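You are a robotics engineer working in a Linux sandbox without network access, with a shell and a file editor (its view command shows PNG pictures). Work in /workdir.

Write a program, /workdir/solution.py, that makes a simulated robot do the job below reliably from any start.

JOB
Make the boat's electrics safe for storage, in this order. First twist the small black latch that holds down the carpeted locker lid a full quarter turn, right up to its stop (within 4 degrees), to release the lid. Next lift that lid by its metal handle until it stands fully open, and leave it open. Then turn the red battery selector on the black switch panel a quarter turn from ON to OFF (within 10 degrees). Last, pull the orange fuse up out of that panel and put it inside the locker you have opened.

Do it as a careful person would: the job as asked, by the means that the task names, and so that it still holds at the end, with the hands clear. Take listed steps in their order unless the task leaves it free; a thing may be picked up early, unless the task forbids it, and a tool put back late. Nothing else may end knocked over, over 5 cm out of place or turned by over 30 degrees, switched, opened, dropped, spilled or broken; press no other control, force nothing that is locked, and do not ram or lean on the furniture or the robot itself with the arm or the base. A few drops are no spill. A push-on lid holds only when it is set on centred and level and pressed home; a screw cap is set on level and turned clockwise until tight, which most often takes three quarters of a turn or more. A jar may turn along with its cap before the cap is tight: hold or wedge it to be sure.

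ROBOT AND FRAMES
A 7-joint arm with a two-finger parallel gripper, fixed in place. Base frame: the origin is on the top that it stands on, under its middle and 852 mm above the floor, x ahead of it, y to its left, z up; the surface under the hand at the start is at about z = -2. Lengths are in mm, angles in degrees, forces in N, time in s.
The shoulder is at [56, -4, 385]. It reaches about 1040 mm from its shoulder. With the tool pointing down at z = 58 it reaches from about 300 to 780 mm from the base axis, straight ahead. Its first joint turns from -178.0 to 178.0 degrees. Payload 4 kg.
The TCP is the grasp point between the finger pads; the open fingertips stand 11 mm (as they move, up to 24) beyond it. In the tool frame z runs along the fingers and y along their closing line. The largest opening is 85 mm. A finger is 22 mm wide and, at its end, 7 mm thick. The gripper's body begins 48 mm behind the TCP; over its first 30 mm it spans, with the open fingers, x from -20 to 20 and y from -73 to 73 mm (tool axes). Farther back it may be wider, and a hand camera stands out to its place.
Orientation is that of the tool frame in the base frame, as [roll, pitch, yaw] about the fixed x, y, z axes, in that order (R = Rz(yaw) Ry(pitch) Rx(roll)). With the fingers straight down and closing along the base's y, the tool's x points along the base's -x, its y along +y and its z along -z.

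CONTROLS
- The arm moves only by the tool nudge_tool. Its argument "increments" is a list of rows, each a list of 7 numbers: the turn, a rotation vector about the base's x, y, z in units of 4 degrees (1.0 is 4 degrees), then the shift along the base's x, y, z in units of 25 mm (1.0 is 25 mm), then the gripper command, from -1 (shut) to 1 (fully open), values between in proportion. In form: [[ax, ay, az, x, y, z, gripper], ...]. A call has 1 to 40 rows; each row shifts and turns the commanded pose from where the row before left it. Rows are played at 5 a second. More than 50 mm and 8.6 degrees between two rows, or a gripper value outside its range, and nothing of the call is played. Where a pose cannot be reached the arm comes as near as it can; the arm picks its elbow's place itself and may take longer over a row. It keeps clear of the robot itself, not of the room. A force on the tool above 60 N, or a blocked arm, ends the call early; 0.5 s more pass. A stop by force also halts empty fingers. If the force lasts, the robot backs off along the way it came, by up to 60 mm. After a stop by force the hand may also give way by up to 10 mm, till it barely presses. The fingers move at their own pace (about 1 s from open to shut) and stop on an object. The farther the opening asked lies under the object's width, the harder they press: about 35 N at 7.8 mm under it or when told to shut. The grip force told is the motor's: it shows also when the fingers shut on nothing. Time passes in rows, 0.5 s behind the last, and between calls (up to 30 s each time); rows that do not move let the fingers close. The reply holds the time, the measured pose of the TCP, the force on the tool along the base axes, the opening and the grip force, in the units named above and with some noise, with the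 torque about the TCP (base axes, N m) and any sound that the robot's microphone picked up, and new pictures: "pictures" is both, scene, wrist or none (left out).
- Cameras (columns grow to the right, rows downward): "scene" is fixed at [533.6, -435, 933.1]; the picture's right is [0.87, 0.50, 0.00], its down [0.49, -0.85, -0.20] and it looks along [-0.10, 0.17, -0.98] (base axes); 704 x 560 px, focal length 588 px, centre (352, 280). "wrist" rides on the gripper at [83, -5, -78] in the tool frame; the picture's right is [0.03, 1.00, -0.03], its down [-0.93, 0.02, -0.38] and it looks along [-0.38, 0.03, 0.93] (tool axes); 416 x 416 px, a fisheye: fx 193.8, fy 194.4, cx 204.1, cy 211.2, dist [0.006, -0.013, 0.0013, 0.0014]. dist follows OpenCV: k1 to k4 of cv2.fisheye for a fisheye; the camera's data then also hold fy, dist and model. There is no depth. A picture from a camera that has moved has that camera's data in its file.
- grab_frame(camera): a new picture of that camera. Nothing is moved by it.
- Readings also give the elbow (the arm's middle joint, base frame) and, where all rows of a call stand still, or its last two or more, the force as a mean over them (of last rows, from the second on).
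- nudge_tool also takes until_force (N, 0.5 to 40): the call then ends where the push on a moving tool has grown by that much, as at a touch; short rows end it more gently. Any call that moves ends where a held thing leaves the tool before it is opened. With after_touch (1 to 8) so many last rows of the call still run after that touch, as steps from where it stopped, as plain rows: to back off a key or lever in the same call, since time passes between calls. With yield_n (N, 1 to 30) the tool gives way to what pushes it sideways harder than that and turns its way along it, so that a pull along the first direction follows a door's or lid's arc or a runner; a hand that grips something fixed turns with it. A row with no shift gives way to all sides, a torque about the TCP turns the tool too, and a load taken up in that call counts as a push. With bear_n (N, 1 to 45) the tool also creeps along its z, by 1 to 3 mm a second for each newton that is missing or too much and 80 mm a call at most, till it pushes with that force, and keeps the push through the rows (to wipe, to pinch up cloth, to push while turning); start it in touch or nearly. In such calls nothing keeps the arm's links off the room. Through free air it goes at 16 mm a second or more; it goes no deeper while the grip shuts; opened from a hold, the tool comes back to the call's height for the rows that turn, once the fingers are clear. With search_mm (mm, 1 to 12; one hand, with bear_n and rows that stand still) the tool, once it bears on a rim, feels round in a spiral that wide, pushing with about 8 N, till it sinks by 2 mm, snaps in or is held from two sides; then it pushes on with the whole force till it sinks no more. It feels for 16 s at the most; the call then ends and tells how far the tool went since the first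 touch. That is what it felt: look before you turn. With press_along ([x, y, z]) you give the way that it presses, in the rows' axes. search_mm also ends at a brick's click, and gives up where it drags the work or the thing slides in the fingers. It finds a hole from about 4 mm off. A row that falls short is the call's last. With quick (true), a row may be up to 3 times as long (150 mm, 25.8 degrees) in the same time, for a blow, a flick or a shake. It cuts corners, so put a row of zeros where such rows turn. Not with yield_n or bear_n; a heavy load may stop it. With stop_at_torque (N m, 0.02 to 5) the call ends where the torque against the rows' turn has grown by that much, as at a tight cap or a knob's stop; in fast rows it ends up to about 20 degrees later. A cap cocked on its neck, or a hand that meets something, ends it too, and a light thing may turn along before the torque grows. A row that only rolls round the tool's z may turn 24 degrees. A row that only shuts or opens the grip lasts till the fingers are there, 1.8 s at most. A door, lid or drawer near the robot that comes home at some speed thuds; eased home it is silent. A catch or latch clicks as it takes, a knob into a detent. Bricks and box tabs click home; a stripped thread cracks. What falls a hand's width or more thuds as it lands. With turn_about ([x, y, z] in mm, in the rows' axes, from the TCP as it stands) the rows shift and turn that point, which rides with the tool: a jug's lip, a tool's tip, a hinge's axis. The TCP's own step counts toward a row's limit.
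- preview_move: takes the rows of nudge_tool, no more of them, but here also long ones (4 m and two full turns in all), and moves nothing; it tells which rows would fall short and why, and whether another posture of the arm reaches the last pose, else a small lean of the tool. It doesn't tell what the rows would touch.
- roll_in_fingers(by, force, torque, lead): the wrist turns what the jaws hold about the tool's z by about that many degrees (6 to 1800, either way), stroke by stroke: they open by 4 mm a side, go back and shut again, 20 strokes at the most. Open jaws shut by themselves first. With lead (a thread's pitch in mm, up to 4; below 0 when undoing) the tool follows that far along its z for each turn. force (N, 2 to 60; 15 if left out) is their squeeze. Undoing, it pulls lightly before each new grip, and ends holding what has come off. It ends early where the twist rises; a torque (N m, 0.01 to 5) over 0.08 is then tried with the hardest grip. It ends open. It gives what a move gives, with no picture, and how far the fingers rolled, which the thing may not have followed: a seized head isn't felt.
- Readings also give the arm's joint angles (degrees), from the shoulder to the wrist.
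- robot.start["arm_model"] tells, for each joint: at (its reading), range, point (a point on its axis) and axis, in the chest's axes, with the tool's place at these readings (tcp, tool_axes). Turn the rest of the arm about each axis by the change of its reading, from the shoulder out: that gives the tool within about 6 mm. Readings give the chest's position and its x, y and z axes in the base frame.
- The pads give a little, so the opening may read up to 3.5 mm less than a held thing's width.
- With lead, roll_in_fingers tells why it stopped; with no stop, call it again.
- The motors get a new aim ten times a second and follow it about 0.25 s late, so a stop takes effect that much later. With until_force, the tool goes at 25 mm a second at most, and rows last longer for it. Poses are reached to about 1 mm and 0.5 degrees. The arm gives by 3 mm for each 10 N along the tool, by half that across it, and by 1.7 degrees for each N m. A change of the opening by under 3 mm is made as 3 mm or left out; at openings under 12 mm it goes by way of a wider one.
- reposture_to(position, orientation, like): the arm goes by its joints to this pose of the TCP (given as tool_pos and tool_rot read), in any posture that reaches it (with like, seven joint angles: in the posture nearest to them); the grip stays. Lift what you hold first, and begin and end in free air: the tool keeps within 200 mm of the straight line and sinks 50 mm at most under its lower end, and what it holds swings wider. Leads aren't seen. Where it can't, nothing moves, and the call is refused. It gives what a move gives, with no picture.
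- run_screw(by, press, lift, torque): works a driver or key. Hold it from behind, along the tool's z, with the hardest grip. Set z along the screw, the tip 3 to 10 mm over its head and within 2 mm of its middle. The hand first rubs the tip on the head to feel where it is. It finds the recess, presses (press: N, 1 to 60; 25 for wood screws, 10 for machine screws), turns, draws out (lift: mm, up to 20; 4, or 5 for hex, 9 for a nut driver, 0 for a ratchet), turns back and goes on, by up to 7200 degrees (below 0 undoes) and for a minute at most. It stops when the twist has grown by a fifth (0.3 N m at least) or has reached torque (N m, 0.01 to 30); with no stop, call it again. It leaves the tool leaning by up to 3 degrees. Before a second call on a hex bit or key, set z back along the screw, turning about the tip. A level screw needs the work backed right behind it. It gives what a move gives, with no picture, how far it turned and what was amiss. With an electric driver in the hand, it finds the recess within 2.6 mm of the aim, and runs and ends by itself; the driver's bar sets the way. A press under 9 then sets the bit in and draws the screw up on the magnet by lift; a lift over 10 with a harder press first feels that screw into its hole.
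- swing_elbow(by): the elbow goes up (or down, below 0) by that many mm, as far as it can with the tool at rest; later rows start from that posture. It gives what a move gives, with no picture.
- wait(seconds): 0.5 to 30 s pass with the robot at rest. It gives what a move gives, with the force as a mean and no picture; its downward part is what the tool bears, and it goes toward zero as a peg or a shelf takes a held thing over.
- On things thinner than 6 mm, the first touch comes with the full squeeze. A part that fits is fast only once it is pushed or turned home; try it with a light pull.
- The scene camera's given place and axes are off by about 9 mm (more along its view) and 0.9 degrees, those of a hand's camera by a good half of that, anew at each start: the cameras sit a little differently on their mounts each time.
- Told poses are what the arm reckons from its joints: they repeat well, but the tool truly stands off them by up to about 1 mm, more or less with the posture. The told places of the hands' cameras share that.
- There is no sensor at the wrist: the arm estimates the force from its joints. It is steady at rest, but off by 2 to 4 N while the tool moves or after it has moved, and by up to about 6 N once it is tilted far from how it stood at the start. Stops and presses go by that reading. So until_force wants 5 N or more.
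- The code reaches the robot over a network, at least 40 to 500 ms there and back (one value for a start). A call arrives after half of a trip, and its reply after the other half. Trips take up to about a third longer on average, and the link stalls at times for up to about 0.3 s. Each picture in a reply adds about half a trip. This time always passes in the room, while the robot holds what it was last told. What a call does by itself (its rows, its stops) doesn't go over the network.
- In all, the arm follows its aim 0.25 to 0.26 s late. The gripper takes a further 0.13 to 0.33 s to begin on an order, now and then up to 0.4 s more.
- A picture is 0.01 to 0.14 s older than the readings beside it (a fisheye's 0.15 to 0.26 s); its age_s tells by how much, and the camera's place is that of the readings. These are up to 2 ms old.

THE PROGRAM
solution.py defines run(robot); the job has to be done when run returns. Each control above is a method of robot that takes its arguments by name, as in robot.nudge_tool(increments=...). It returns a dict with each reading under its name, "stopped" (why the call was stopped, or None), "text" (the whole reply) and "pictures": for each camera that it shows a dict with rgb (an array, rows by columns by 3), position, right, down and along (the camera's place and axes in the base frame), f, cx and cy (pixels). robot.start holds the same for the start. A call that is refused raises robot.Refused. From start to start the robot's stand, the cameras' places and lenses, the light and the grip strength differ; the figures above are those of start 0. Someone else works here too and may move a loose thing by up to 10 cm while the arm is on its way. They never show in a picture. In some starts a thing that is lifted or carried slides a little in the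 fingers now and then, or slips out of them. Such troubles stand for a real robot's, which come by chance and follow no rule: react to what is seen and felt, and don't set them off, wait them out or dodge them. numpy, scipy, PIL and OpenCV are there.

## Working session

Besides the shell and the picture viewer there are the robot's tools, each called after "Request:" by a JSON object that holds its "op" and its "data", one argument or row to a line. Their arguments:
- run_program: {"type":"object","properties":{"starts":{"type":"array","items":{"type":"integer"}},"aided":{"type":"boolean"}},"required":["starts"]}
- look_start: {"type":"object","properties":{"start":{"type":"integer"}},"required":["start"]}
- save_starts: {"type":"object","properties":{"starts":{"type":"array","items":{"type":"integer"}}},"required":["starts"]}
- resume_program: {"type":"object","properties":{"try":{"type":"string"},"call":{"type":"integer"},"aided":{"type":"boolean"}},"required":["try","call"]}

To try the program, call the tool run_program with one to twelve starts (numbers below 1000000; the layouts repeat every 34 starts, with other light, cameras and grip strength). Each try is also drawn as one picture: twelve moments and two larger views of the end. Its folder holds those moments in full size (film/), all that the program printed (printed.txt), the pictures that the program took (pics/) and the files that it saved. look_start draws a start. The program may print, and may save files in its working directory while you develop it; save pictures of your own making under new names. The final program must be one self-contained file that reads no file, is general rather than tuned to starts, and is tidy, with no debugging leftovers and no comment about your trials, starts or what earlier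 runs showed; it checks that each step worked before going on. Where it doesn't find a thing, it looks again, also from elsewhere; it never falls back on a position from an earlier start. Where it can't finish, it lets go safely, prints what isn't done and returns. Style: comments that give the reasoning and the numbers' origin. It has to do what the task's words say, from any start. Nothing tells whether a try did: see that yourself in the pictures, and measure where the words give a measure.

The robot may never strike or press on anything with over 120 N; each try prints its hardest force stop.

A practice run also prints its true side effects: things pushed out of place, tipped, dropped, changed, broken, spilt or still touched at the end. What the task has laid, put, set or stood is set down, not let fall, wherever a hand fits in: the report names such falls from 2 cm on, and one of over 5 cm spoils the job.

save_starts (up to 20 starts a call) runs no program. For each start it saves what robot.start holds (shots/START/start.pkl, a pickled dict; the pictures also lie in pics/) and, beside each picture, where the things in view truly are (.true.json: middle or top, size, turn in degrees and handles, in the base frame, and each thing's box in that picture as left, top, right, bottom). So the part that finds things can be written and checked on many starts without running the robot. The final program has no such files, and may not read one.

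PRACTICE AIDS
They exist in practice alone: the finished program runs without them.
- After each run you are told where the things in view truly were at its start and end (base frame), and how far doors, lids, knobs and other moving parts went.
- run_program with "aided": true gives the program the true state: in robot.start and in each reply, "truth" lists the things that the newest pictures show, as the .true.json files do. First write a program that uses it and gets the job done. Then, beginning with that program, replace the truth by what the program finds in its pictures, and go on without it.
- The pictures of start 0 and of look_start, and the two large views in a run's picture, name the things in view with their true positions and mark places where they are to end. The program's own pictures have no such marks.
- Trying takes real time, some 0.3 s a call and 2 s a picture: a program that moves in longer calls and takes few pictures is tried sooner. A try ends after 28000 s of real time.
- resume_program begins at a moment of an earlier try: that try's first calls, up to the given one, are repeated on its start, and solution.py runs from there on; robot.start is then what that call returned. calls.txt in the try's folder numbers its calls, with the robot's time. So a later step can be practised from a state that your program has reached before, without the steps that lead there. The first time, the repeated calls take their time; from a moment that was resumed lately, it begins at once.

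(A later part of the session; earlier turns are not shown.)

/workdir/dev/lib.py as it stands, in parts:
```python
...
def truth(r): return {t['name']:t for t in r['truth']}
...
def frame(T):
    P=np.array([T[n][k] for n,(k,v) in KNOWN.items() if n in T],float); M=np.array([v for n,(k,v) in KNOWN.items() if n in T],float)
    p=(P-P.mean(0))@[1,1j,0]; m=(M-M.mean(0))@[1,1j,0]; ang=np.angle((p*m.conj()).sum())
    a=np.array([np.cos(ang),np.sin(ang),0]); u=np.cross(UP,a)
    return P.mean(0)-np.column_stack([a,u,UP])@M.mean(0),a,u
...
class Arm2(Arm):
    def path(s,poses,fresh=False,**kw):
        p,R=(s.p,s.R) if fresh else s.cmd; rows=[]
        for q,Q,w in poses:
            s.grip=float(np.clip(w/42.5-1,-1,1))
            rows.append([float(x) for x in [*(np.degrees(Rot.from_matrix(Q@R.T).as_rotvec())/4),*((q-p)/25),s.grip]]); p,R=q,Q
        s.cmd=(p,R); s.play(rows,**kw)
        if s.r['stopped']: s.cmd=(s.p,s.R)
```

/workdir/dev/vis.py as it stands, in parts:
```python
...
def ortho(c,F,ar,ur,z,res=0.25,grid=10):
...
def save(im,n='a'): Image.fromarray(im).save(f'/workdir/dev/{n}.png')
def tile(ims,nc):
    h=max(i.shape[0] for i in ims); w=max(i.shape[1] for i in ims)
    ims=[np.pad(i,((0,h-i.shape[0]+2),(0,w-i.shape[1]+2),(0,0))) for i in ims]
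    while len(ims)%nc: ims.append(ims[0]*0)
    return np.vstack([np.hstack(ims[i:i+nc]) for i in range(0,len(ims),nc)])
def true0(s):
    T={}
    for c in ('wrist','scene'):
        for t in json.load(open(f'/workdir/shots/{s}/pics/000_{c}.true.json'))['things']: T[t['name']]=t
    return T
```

```bash
cd /workdir; ls; ls dev runs; cat dev/lib.py; cat dev/e6.py
```

```text
dev
pics
runs
shots
solution.py
start0
dev:
a.png
e1.py
e2.py
e3.py
e4.py
e5.py
e6.py
e7.py
hookgeo.py
lib.py
m0.png
m1.png
m2.png
mont.py
tab.py
vis.py

runs:
003_start0
004_start0
005_start0
006_start9
007_start30
007_start9
008_start30
008_start9
009_start30
010_start0
010_start9
import numpy as np, pickle, cv2
from scipy.spatial.transform import Rotation as Rot
UP=np.array([0,0,1.])
def unit(v): v=np.asarray(v,float); return v/np.linalg.norm(v)
def turn(axis,deg): return Rot.from_rotvec(unit(axis)*np.radians(deg)).as_matrix()
def down(x):
    x=unit(x); return np.column_stack([x,np.cross(-UP,x),-UP])
class Arm:
    def __init__(s,robot):
        s.robot=robot; s.r=robot.start; s.grip=min(1,s.r['gripper_width']/42.5-1); s.shots=[]
        if s.r['grasp_force']>5: s.grip=-1
    @property
    def p(s): return np.array(s.r['tool_pos'],float)
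    @property
    def R(s): return Rot.from_euler('xyz',s.r['tool_rot'],degrees=True).as_matrix()
    def rows(s,poses):
        p,R=s.p,s.R; out=[]
        for q,Q in poses:
            out.append([*(np.degrees(Rot.from_matrix(Q@R.T).as_rotvec())/4),*((q-p)/25),s.grip]); p,R=q,Q
        return [[float(x) for x in r] for r in out]
    def play(s,rows,**kw):
        for i in range(0,len(rows),40):
            s.r=s.robot.nudge_tool(increments=rows[i:i+40],**kw)
            if s.r['stopped']: print('STOP',s.r['stopped'][:50]); break
        return s.r
    def line(s,q,Q=None,step=30,dstep=7):
        p,R=s.p,s.R; Q=R if Q is None else Q
        w=Rot.from_matrix(Q@R.T).as_rotvec()
        n=int(max(1,np.ceil(np.linalg.norm(q-p)/step),np.ceil(np.degrees(np.linalg.norm(w))/dstep)))
        return [(p+(q-p)*k/n,Rot.from_rotvec(w*k/n).as_matrix()@R) for k in range(1,n+1)]
    def move(s,q,Q=None,step=30,dstep=7,**kw):
        return s.play(s.rows(s.line(q,Q,step,dstep)),**kw)
    def jaws(s,w):
        s.grip=float(np.clip(w/42.5-1,-1,1)); return s.play([[0,0,0,0,0,0,s.grip]])
    def look(s,cam='wrist',tag=''):
        s.r=s.robot.nudge_tool(increments=[[0,0,0,0,0,0,s.grip]],pictures=cam)
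        d=dict(s.r); d['tag']=tag; s.shots.append(d); pickle.dump(s.shots,open('shots.pkl','wb'))
        return s.r
    def say(s,tag):
        r=s.r; print(tag,r['t'],r['tool_pos'],r['tool_rot'],'F',r['contact_force'],'T',r['wrist_torque'],'w',r['gripper_width'],r['grasp_force'],'J',r['joint angles'],r['stopped'])
def truth(r): return {t['name']:t for t in r['truth']}
KNOWN={'deck locker lid':('pivot',(0,0,0)),'locker latch':('pivot',(-80,231,2)),'battery switch':('pivot',(85,309,16)),'stern lamp switch':('pivot',(105,426,13)),'locker lamp switch':('pivot',(105,381,13))}
def frame(T):
    P=np.array([T[n][k] for n,(k,v) in KNOWN.items() if n in T],float); M=np.array([v for n,(k,v) in KNOWN.items() if n in T],float)
    p=(P-P.mean(0))@[1,1j,0]; m=(M-M.mean(0))@[1,1j,0]; ang=np.angle((p*m.conj()).sum())
    a=np.array([np.cos(ang),np.sin(ang),0]); u=np.cross(UP,a)
    return P.mean(0)-np.column_stack([a,u,UP])@M.mean(0),a,u
def tip_reach(w): return 11+57.5*(np.sqrt(1-((w/2-5.5)/57.5)**2)-0.765)
class Arm2(Arm):
    def path(s,poses,fresh=False,**kw):
        p,R=(s.p,s.R) if fresh else s.cmd; rows=[]
        for q,Q,w in poses:
            s.grip=float(np.clip(w/42.5-1,-1,1))
            rows.append([float(x) for x in [*(np.degrees(Rot.from_matrix(Q@R.T).as_rotvec())/4),*((q-p)/25),s.grip]]); p,R=q,Q
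        s.cmd=(p,R); s.play(rows,**kw)
        if s.r['stopped']: s.cmd=(s.p,s.R)
def run(robot):
    A=Arm2(robot); A.shots.append(dict(robot.start,tag='start'))
    T=truth(robot.start); o,a,u=frame(T)
    W=lambda x,y,z:o+a*x+u*y+UP*z
    def now(n='deck locker lid'):
        t=truth(A.r).get(n); return t and t['now']
    def loc(v): v=np.array(v); return np.round([v@a,v@u,v[2]],1)
    def rep(t,n='deck locker lid',cam=None):
        if cam: A.look(cam,t)
        print(t,now(n),loc(A.r['contact_force']),A.r['wrist_torque'][2],A.r['gripper_width'],round(np.degrees(np.arctan2(A.R[:,0]@a,-A.R[:,0]@u)),1))
    q=W(70,400,170); R=down(-u)
    p0=A.p-[60,0,0]; p1=q+UP*150-[60,0,0]
    az0,az1=[np.degrees(np.arctan2(p[1],p[0])) for p in (p0,p1)]
    wrap=lambda x:(x+180)%360-180
    j7=A.r['joint angles'][6]; y0=np.degrees(np.arctan2(A.R[1,0],A.R[0,0])); y0=az0+j7+wrap(y0-az0-j7)
    y1=az1+wrap(np.degrees(np.arctan2(-u[1],-u[0]))-az1)
    n=int(max(abs(y1-y0)/7,abs(az1-az0)/4,np.linalg.norm(p1-p0)/35))+1; P=[]
    for k in np.arange(1,n+1)/n:
        r=np.hypot(*p0[:2])*(1-k)+np.hypot(*p1[:2])*k
        P.append((turn(UP,az0+(az1-az0)*k)@[r,0,p0[2]*(1-k)+p1[2]*k]+[60,0,0],down(turn(UP,y0+(y1-y0)*k)[:,0]),85))
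    A.path(P,True); A.say('swing')
    A.move(q,R); A.look('both','panel')
    A.move(W(60,150,110),down(-a)); A.look('wrist','c1')
    A.move(W(0,180,100),R)
    A.move(W(-25,179,85),down(a)); A.look('wrist','c2')
    A.move(W(-80,275,65),R); A.look('wrist','c3')
    A.jaws(30); A.move(W(-80,275,40),R); A.move(W(-80,275,5),R,step=2,until_force=5); print('plate',loc(A.p-o),A.r['contact_force']); A.move(W(-80,275,70),R)
    def twist(p,name):
        A.jaws(30); A.move(p+UP*30,R); A.move(p,R,step=8,until_force=8); A.jaws(0); rep('grip',name)
        A.path([(p,turn(UP,k)@R,0) for k in np.arange(4,85,4)],True); rep('84',name)
        A.path([(p,turn(UP,k)@R,0) for k in (87,89,91,92.5,94)]); rep('94',name)
        A.jaws(25); A.move(p+UP*35,down(a)); A.move(p+UP*35-a*45,down(a)); rep('after '+name,name,'wrist')
    twist(W(-80,231,37),'locker latch')
    B=np.column_stack([a,u,UP]); X,Y=np.eye(3)[:2]
    def hook2(th,rho,psi,gam,s,w,gap=0,a0=42):
        L=turn(X,-rho); Q=L@turn(Y,-psi)@down(X)@turn(UP,gam); m=L@-Y
        cs=np.array([[sx*b,w/2+t,tip_reach(w)-s] for sx in(-1,1) for b,t in((11,7),(7.5,13))])
        d=cs@(Q.T@m); c=np.array([0,w/2+7,tip_reach(w)-s])
        p=np.array([a0,179,32])-m*(4+gap+d.max()-c@(Q.T@m))-Q@c
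        T=B@turn(X,th); return o+T@p,T@Q,w
    def hook(th,rho,s,w): return hook2(th,rho,0,0,s,w)
    def push(th,rho,r,n,w):
        h=o+turn(a,th)@(a*40+u*r+UP*n); Q=turn(a,th-rho)@down(a)
        return h+Q[:,1]*w/2-Q[:,2]*tip_reach(w),Q,w
    def seg(f,k0,k1,n): return [f(*(np.array(k0)+(np.array(k1)-k0)*i/n)) for i in range(1,n+1)]
    def reach(p,Q,w): return np.linalg.norm(p-Q[:,2]*309.5-[60,0,385])
    A.move(A.p+UP*30); A.jaws(85); p,Q,w=hook2(0,44,24,70,11,85,1.5); A.move(p-Q[:,2]*25+UP*50,Q)
    A.move(p-Q[:,2]*25,Q,step=12); A.path(seg(hook2,(0,44,24,70,-14,85,1.5),(0,44,24,70,11,85,1.5),8),True,until_force=8); A.say('in')
    K=[(0,44,24,70,11,85,1.5),(5,44,24,70,11,85,0),(20,45,24,69,11,85,0),(45,46,24,68,11,85,0),(60,59,24,62,9,85,0),(64,64,19,48,10.5,82,0),(67,69,14,35,12,78,0),(70,75,7,17,17,69,0),(73,81,0,0,22,60,0),(79,91,0,0,18,38,0)]
    N=[5,6,9,7,4,4,4,4,6]
    for k0,k1,n in zip(K,K[1:],N): A.path(seg(hook2,k0,k1,n)); rep(str(k1[0]),cam='wrist' if k1[0] in (5,20,60,67,73) else None)
    P=[]
    for th in np.arange(80,100.1,1):
        rho=max(91,th); s=np.interp(th,[79,86],[18,11])
        while reach(*hook(th,rho,s,38))>727: rho+=0.1
        if rho>106: break
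        P.append(hook(th,rho,s,38)); last=(th,rho)
    A.path(P); rep(f'hook {last}')
    th,rho=last; p,Q,w=P[-1]; d=turn(a,-th)@(p-Q[:,1]*w/2+Q[:,2]*tip_reach(w)-o)
    A.path(seg(push,(th,rho,d@u,d[2],38),(th-1,rho,192,-17,38),8)); rep('out')
    P=[]
    for th in np.arange(th-.5,103,.5):
        while reach(*push(th,rho,192,-16.5,38))>727: rho+=0.1
        P.append(push(th,rho,192,-16.5,38))
    A.path(P,until_force=5); d=A.p-A.R[:,1]*A.r['gripper_width']/2+A.R[:,2]*tip_reach(38)-o
    rep(f'stop {np.degrees(np.arctan2(d[2],d@u)+np.arctan2(16.5,192)):.1f}',cam='wrist')
    A.move(A.p-A.R[:,2]*15+u*0,step=5); A.move(A.p+turn(a,100)@u*35+u*4,step=8); rep('free')
    A.move(W(20,150,250),down(a)); A.move(W(-45,115,130),down(a)); rep('locker',cam='both')
    A.move(W(85,360,130),R); A.move(W(85,360,85),R); A.look('wrist','knob')
    twist(W(85,309,49),'battery switch')
    A.move(W(105,500,90),R); A.jaws(36); A.look('wrist','fuse')
    A.move(W(105,465,80),R); A.move(W(105,465,44),R,step=8,until_force=8); A.jaws(0); rep('fgrip')
    for z in (50,56,62,90): A.path([(W(105,465,z),R,0)],z==47); print(z,loc(A.p-o),A.r['contact_force'],A.r['gripper_width'],loc(truth(A.r)['orange fuse']['centre']-o))
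    A.look('wrist','held')
    A.move(W(-45,115,90),down(a)); A.look('wrist','over')
    A.move(W(-45,115,-110),down(a)); A.say('in'); A.look('wrist','in'); A.move(W(-45,115,-150),down(a),step=2,until_force=5); print(loc(A.p-o))
    A.jaws(36); A.move(W(-45,115,-80),down(a),step=10); A.look('wrist','put'); A.move(W(-45,115,130),down(a)); A.look('both','end')
```

```bash
cd /workdir; cat dev/vis.py; cat dev/mont.py; cat dev/hookgeo.py; ls shots/0 shots/0/pics; cat shots/0/pics/*scene*.true.json
```

```text
import numpy as np, cv2, pickle, json
from PIL import Image
import sys; sys.path.insert(0,'/workdir/dev')
from lib import *
def project(c,P):
    d=np.asarray(P,float)-c['position']; x,y,z=d@c['right'],d@c['down'],d@c['along']
    if c.get('model')=='fisheye':
        r=np.hypot(x,y)+1e-9; t=np.arctan2(r,z); k=c['dist']; s=t*(1+k[0]*t**2+k[1]*t**4+k[2]*t**6+k[3]*t**8)/r
    else: s=1/z
    return np.stack([c['cx']+c['f']*x*s,c['cy']+c.get('fy',c['f'])*y*s],-1)
def ray(c,px):
    px=np.asarray(px,float)
    x=(px[...,0]-c['cx'])/c['f']; y=(px[...,1]-c['cy'])/c.get('fy',c['f']); z=np.ones_like(x)
    if c.get('model')=='fisheye':
        td=np.hypot(x,y)+1e-9; t=td.copy(); k=c['dist']
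        for _ in range(8): t=td/(1+k[0]*t**2+k[1]*t**4+k[2]*t**6+k[3]*t**8)
        x,y,z=x/td*np.sin(t),y/td*np.sin(t),np.cos(t)
    d=x[...,None]*c['right']+y[...,None]*c['down']+z[...,None]*c['along']
    return d/np.linalg.norm(d,axis=-1,keepdims=True)
def ortho(c,F,ar,ur,z,res=0.25,grid=10):
    o,a,u=F
    U,A=np.meshgrid(np.arange(ur[0],ur[1],res),np.arange(ar[0],ar[1],res))
    P=o+A[...,None]*a+U[...,None]*u+UP*z
    px=project(c,P).astype(np.float32)
    im=cv2.remap(c['rgb'],px[...,0],px[...,1],cv2.INTER_CUBIC)
    if grid:
        for g in range(int(np.ceil(ur[0]/grid))*grid,int(ur[1]),grid):
            x=int(round((g-ur[0])/res)); cv2.putText(im,str(g),(x-10,10),0,0.35,(255,255,0))
            for h in range(int(np.ceil(ar[0]/grid))*grid,int(ar[1]),grid):
                y=int(round((h-ar[0])/res)); cv2.circle(im,(x,y),1,(0,255,255),-1); cv2.putText(im,str(h),(0,y+3),0,0.35,(255,255,0))
    return im
def save(im,n='a'): Image.fromarray(im).save(f'/workdir/dev/{n}.png')
def tile(ims,nc):
    h=max(i.shape[0] for i in ims); w=max(i.shape[1] for i in ims)
    ims=[np.pad(i,((0,h-i.shape[0]+2),(0,w-i.shape[1]+2),(0,0))) for i in ims]
    while len(ims)%nc: ims.append(ims[0]*0)
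    return np.vstack([np.hstack(ims[i:i+nc]) for i in range(0,len(ims),nc)])
def true0(s):
    T={}
    for c in ('wrist','scene'):
        for t in json.load(open(f'/workdir/shots/{s}/pics/000_{c}.true.json'))['things']: T[t['name']]=t
    return T
import sys,pickle,numpy as np,cv2
from PIL import Image
S=pickle.load(open(sys.argv[1]+'/shots.pkl','rb'))
cam=sys.argv[2]; idx=[int(x) for x in sys.argv[3].split(',')] if len(sys.argv)>3 and sys.argv[3]!='all' else range(len(S))
sc=float(sys.argv[4]) if len(sys.argv)>4 else 1.0
nc=int(sys.argv[5]) if len(sys.argv)>5 else 3
ims=[]
for i in idx:
    if cam in S[i]['pictures']:
        im=cv2.resize(S[i]['pictures'][cam]['rgb'],None,fx=sc,fy=sc,interpolation=cv2.INTER_CUBIC if sc>1 else cv2.INTER_AREA)
        cv2.putText(im,f"{i} {S[i].get('tag','')}",(5,18),0,0.6,(255,255,0),1); ims.append(im)
while len(ims)%nc: ims.append(ims[0]*0)
Image.fromarray(np.vstack([np.hstack(ims[i:i+nc]) for i in range(0,len(ims),nc)])).save('/workdir/dev/a.png')
import sys; sys.path.insert(0,'/workdir/dev')
from lib import *
X,Y=np.eye(3)[:2]
def hook(th,rho,psi,gam,s,w,gap=0,a0=40):
    L=turn(X,-rho); Q=L@turn(Y,-psi)@down(X)@turn(UP,gam); m=L@-Y
    cs=np.array([[sx*b,w/2+t,tip_reach(w)-s] for sx in(-1,1) for b,t in((11,7),(7.5,13))])
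    d=cs@(Q.T@m); c=np.array([0,w/2+7,tip_reach(w)-s])
    p=np.array([a0,179,32])-m*(4+gap+d.max()-c@(Q.T@m))-Q@c
    T=turn(X,th); return T@p,T@Q,w
def box(x,y,z,st=1.5):
    g=[np.linspace(l,h,int(abs(h-l)/st)+2) for l,h in(x,y,z)]
    return np.stack(np.meshgrid(*g),-1).reshape(-1,3)
def link(p0,p1,r,hw):
    P=[]
    for k in np.linspace(0,1,25):
        c=np.array(p0)+(np.array(p1)-p0)*k
        for an in np.linspace(0,6.28,12):
            for x in np.linspace(-hw,hw,9): P.append([x,c[0]+r*np.cos(an),c[1]+r*np.sin(an)])
    return np.array(P)
def parts(w):
    L=tip_reach(w); h=w/2
    tip=np.vstack([box((-11,11),(h,h+7),(L-37.5,L)),box((-7.5,7.5),(h+7,h+13),(L-40,L-6))])
    kn=np.vstack([link((h+7.5,L-44.5),(13.2,-77.5),6,19.5),link((h+7.5,L-44.5),(h+25.5,L-51),5.5,13.5),link((h+25.5,L-51),(60,-75),5.5,13.5)])
    return {'F':tip,'Fk':kn,'N':tip*[1,-1,1],'Nk':kn*[1,-1,1],'palm':box((-20,20),(-20,20),(-80,-48),4),'cam':box((60,110),(-25,25),(-125,-70),5)}
def sdbox(P,lo,hi):
    q=np.maximum(np.array(lo)-P,P-np.array(hi)); return (np.linalg.norm(np.maximum(q,0),axis=1)+np.minimum(q.max(1),0)).min()
def show(k):
    p,Q,w=hook(*k); T=turn(X,k[0]); out={}
    allw=[]
    for n,P in parts(w).items():
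        Pw=p+P@Q.T; Pl=Pw@T; allw.append(Pw)
        out[n]=sdbox(Pl,(-143,4,-16.5),(143,216,2.5))
    Pw=np.vstack(allw); Pl=Pw@T
    out['leg']=min(sdbox(Pl,(-4,175,0),(8,183,36)),sdbox(Pl,(72,175,0),(84,183,36)))
    out['bar']=np.hypot(Pl[:,1]-179,Pl[:,2]-32)[(Pl[:,0]>0)&(Pl[:,0]<80)].min()-4
    out['world']=min(Pw[:,2].min()+18,sdbox(Pw,(-400,246,-50),(170,900,-4)),sdbox(Pw,(20,272,-50),(150,490,12)),sdbox(Pw,(80,288,0),(90,330,39)),sdbox(Pw,(66,288,0),(104,330,22)),sdbox(Pw,(168,-100,-50),(500,900,5)))
    t=T@unit([0,-32,179]); load=5.2*np.cos(np.radians(k[0]-3.6))+.6
    thr=np.interp(k[4],[9,14,20,26],np.array([3,3.5,4.5,7])-(w-41)/44*np.array([.7,1.2,.5,0]))
    m=T@turn(X,-k[1])@-Y; f=load*t; r=T@unit([0,179,32])
    # radial force needed with friction 0.5
    for fr in np.arange(0,10,.1):
        f=load*t-fr*r
        if np.linalg.norm(f-m*(f@m))<=0.5*(f@m): break
    wr=p-Q[:,2]*309.5
    print(np.round(k[:6],0).astype(int),' '.join(f'{n} {v:.1f}' for n,v in out.items()),f'flex {f@Q[:,1]/thr:.2f}','reach',round(np.linalg.norm(wr-[-257,757,383])),round(np.linalg.norm(wr-[-136,759,389])))
if __name__=='__main__':
    K=[(0,38,26,60,13,85),(30,42,24,62,13,85),(55,54,18,58,11,85),(65,68,10,35,14,62),(72,81,0,0,22,50),(78,90,0,0,18,38),(86,103,0,0,11,38)]
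    for k0,k1 in zip(K,K[1:]):
        for f in (0,.33,.67): show(np.array(k0)+(np.array(k1)-k0)*f)
    show(np.array(K[-1]))
shots/0:
pics
start.pkl

shots/0/pics:
000_scene.json
000_scene.png
000_scene.true.json
000_wrist.json
000_wrist.png
000_wrist.true.json
{"time_s": 0.0, "things": [{"name": "locker latch", "centre": [459.0, -363.0, 7.0], "handles": [[454.0, -358.0, 15.0]], "moves": "turns", "axis": [0.0, 0.0, 1.0], "pivot": [453.0, -357.0, -2.0], "now": 0.0, "shut_open": [0.0, 90.0], "box": [332, 329, 346, 362]}, {"name": "deck locker lid", "centre": [593.0, -393.0, -11.0], "handles": [[577.0, -316.0, 28.0]], "moves": "turns", "axis": [0.75, 0.67, 0.0], "pivot": [666.0, -476.0, -4.0], "now": -0.0, "shut_open": [0.0, 100.0], "box": [298, 318, 507, 492]}, {"name": "battery switch", "centre": [524.0, -189.0, 18.0], "handles": [[524.0, -189.0, 27.0]], "moves": "turns", "axis": [0.0, 0.0, -1.0], "pivot": [524.0, -189.0, 12.0], "now": 90.0, "shut_open": [0.0, 90.0], "box": [413, 255, 440, 284]}, {"name": "orange fuse", "centre": [435.0, -59.0, 22.0], "size": [16.0, 16.0, 24.0], "yaw": 132.0, "tilt": 0, "foot_top_z": [10.0, 34.0], "box": [413, 171, 424, 183]}, {"name": "rivet setter lever", "centre": [221.0, 54.0, 163.0], "handles": [[193.0, 78.0, 227.0]], "moves": "turns", "axis": [-0.75, -0.67, 0.0], "pivot": [285.0, 27.0, 54.0], "now": -0.0, "shut_open": [0.0, 45.0], "box": [329, 0, 374, 97]}, {"name": "stern lamp switch", "centre": [465.0, -85.0, 25.0], "handles": [[466.0, -84.0, 30.0]], "moves": "turns", "axis": [0.67, -0.75, 0.0], "pivot": [461.0, -88.0, 9.0], "now": -0.0, "shut_open": [0.0, 36.0], "box": [422, 193, 431, 203]}, {"name": "locker lamp switch", "centre": [495.0, -118.0, 25.0], "handles": [[496.0, -117.0, 30.0]], "moves": "turns", "axis": [0.67, -0.75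, 0.0], "pivot": [491.0, -122.0, 9.0], "now": -0.0, "shut_open": [0.0, 36.0], "box": [428, 219, 437, 228]}]}
```

```bash
cd /workdir; python dev/mont.py runs/008_start30 wrist all 0.75 5; cp dev/a.png dev/m0.png; python - <<'E'
import pickle
S=pickle.load(open('runs/008_start30/shots.pkl','rb'))
print([ (i,s['tag']) for i,s in enumerate(S)])
print(S[1].keys()); print({k:v for k,v in S[1]['pictures']['wrist'].items() if k!='rgb'})
print(S[1]['text'])
print(S[0].keys())
E
```

```text
[(0, 'start'), (1, 'panel'), (2, 'c1'), (3, 'c2'), (4, 'c3'), (5, 'after locker latch'), (6, '6'), (7, '22'), (8, '40'), (9, 'stop 100.4'), (10, 'locker'), (11, 'knob'), (12, 'after battery switch'), (13, 'fuse'), (14, 'held'), (15, 'over'), (16, 'in'), (17, 'put'), (18, 'end')]
dict_keys(['stopped', 'text', 't', 'tool_pos', 'tool_rot', 'contact_force', 'mean force', 'wrist_torque', 'gripper_width', 'grasp_force', 'joint angles', 'elbow', "joints allow a turn about the tool's z of", 'chest position', 'chest axes', 'truth', 'pictures', 'tag'])
{'position': array([ 463. , -125.6,  245.1]), 'right': array([-0.7142, -0.695 , -0.0831]), 'down': array([-0.6372,  0.5964,  0.488 ]), 'along': array([-0.2896,  0.4015, -0.8688]), 'f': 195.0, 'cx': 206.1, 'cy': 195.5, 'fy': 195.6, 'dist': array([-0.0237, -0.0068,  0.0001,  0.0015]), 'model': 'fisheye', 'age_s': 0.226}
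t: 8.4
tool_pos: [413.6, -69.4, 169.7]
tool_rot: [180.0, -0.1, -47.6]
contact_force: [0.3, 0.2, -0.1]
mean force: [0.27, 0.15, -0.14]
wrist_torque: [-0.07, 0.09, 0.09]
gripper_width: 85.2
grasp_force: 0.1
joint angles: [3.5, 29.7, 20.0, 121.9, -18.9, 31.2, -17.3]
elbow: [271.0, 7.1, 749.0]
joints allow a turn about the tool's z of: [210.0, -280.0]
chest position: [-0.1, -0.1, 384.7]
chest axes: [[1.0, 0.0, 0.0], [0.0, 1.0, 0.0], [0.0, 0.0, 1.0]]
dict_keys(['stopped', 'text', 't', 'tool_pos', 'tool_rot', 'contact_force', 'wrist_torque', 'gripper_width', 'grasp_force', 'joint angles', 'elbow', 'chest position', 'chest axes', 'truth', 'pictures', 'arm_model', 'tag'])
```

View /workdir/dev/m0.png

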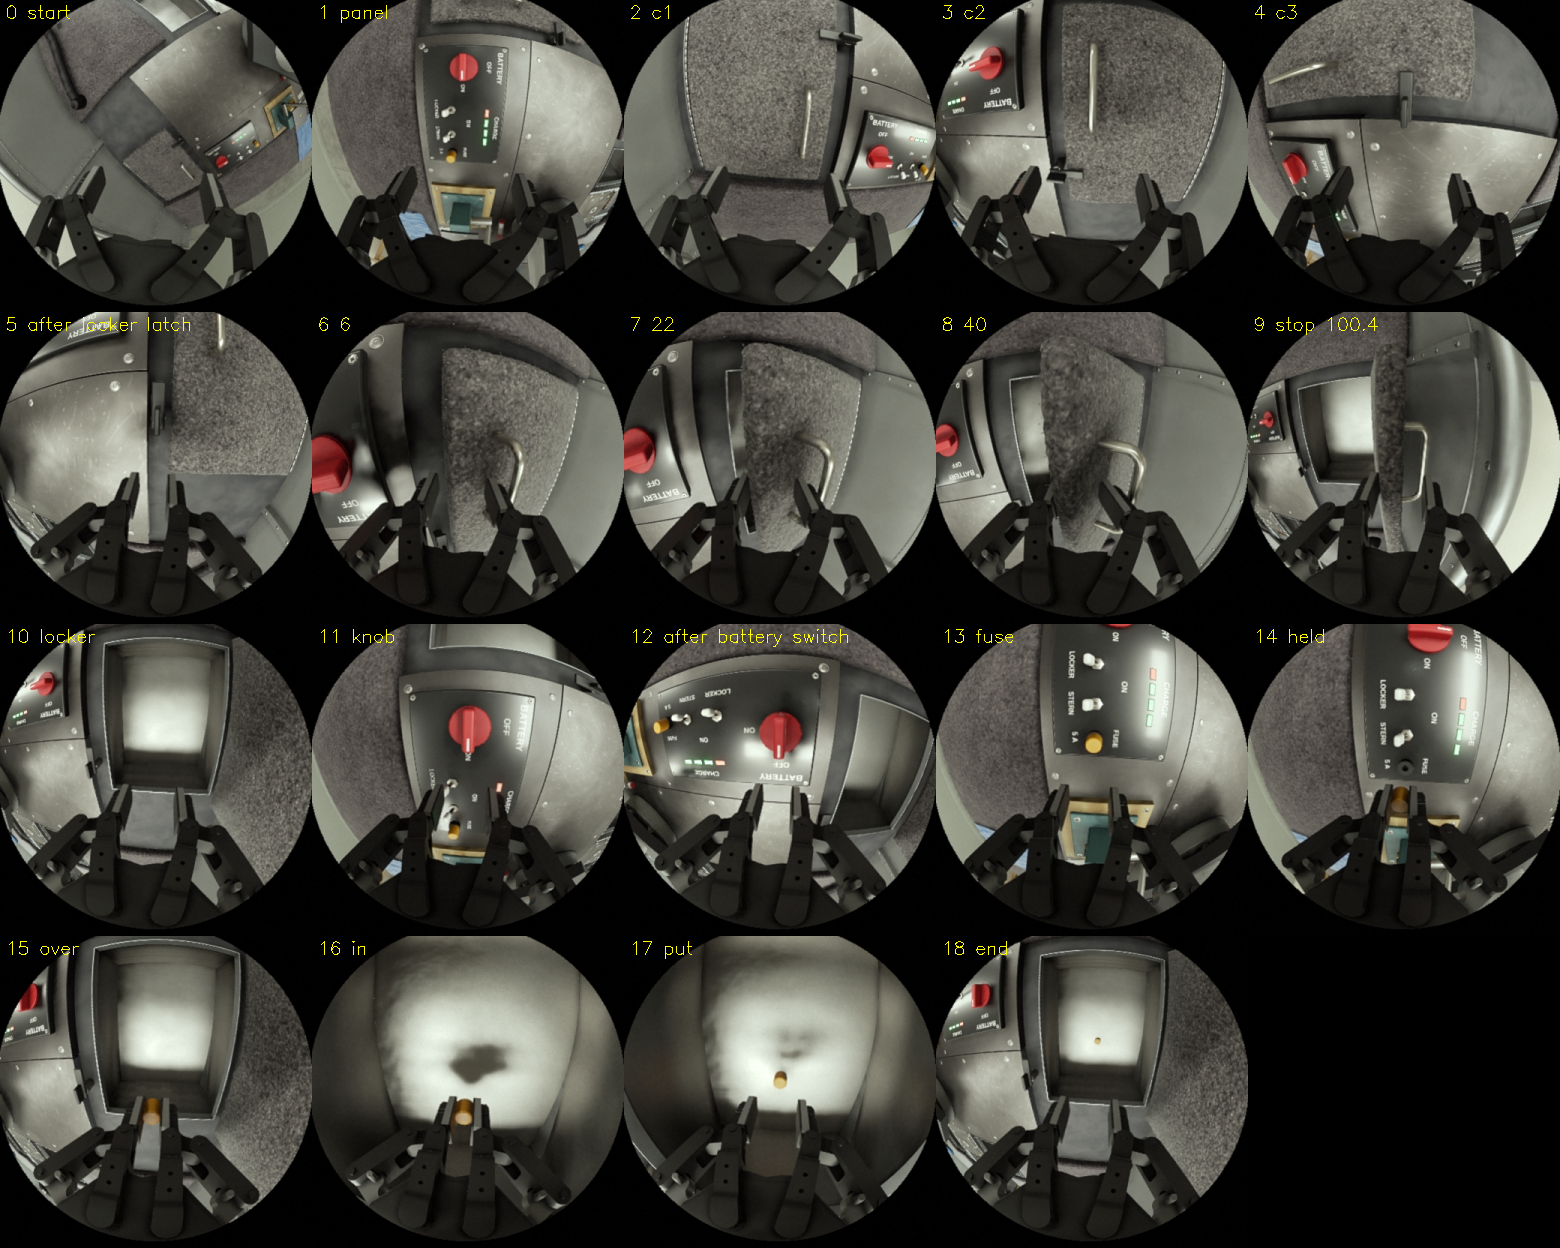

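View /workdir/start0/pics/000_scene.png

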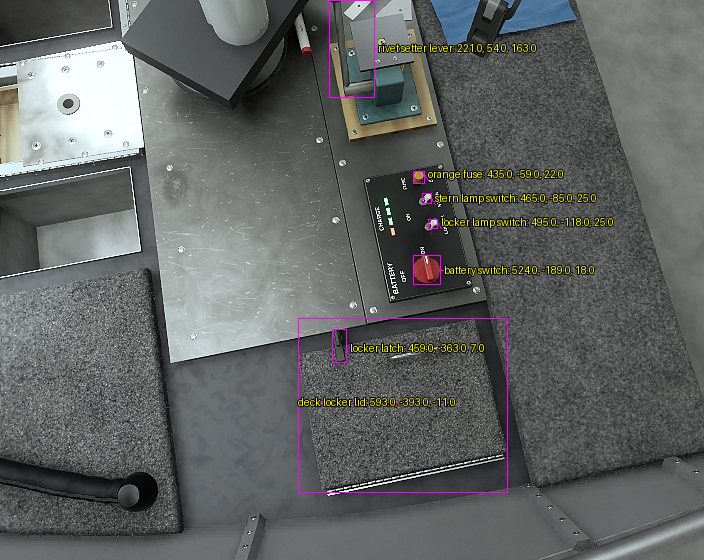

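```bash
cd /workdir; cat > dev/col.py <<'E'
import sys,glob; sys.path.insert(0,'dev')
from vis import *
rows=[]
for d in sorted(glob.glob('shots/*'),key=lambda x:int(x[6:])):
    s=int(d[6:]); st=pickle.load(open(d+'/start.pkl','rb')); o,a,u=frame(true0(s))
    c=st['pictures']['scene']; im=c['rgb'].astype(np.float32)
    g=im.mean(2); m=(g>40)&(g<220); wb=np.median(im[m]/g[m][:,None],0); im=im/wb
    hsv=cv2.cvtColor(cv2.GaussianBlur(im,(0,0),0.7)/255,cv2.COLOR_RGB2HSV)
    T={t['name']:t for t in json.load(open(d+'/pics/000_scene.true.json'))['things']}
    out=[]
    for n in ('battery switch','orange fuse'):
        if n not in T: out.append('none'); continue
        l,t,r,b=T[n]['box']; x,y=(l+r)//2,(t+b)//2; k=(r-l)//4
        p=hsv[y-k:y+k+1,x-k:x+k+1].reshape(-1,3); p[:,0]=(p[:,0]+180)%360-180
        out.append(np.round(np.median(p,0),2).tolist())
    rows.append(out)
    if 'none' in out: print(s,out)
A=np.array([r for r in rows if 'none' not in r]); print(A.min(0),A.max(0))
for run in ('008_start30','010_start9','010_start0'):
    S=pickle.load(open(f'runs/{run}/shots.pkl','rb')); o,a,u=frame(truth(S[0]))
    print(run,[s['tag'] for s in S])
E
python dev/col.py
```

```text
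[[-4.17000008  0.50999999  0.49000001]
 [35.79999924  0.36000001  0.68000001]] [[12.39000034  0.79000002  0.76999998]
 [47.95000076  0.80000001  0.94999999]]
008_start30 ['start', 'panel', 'c1', 'c2', 'c3', 'after locker latch', '6', '22', '40', 'stop 100.4', 'locker', 'knob', 'after battery switch', 'fuse', 'held', 'over', 'in', 'put', 'end']
010_start9 ['start', 'panel', 'c1', 'c2', 'c3', 'after locker latch', '5', '20', '60', '67', '73', 'stop 100.5', 'locker', 'knob', 'after battery switch', 'fuse']
010_start0 ['start', 'panel', 'c1', 'c2', 'c3', 'after locker latch', '5', '20', '60', '67', '73', 'stop 100.5', 'locker', 'knob', 'after battery switch', 'fuse']
```

```bash
cd /workdir; cat > dev/col2.py <<'E'
import sys,glob; sys.path.insert(0,'dev')
from vis import *
ims=[]
for d in sorted(glob.glob('shots/*'),key=lambda x:int(x[6:])):
    s=int(d[6:]); st=pickle.load(open(d+'/start.pkl','rb')); F=frame(true0(s))
    c=st['pictures']['scene']
    im=ortho(c,F,(10,170),(250,600),30,res=1.4,grid=0); cv2.putText(im,str(s),(0,10),0,0.4,(255,255,0)); ims.append(im)
save(tile(ims,6))
E
python dev/col2.py
```

```text
(no output)
```

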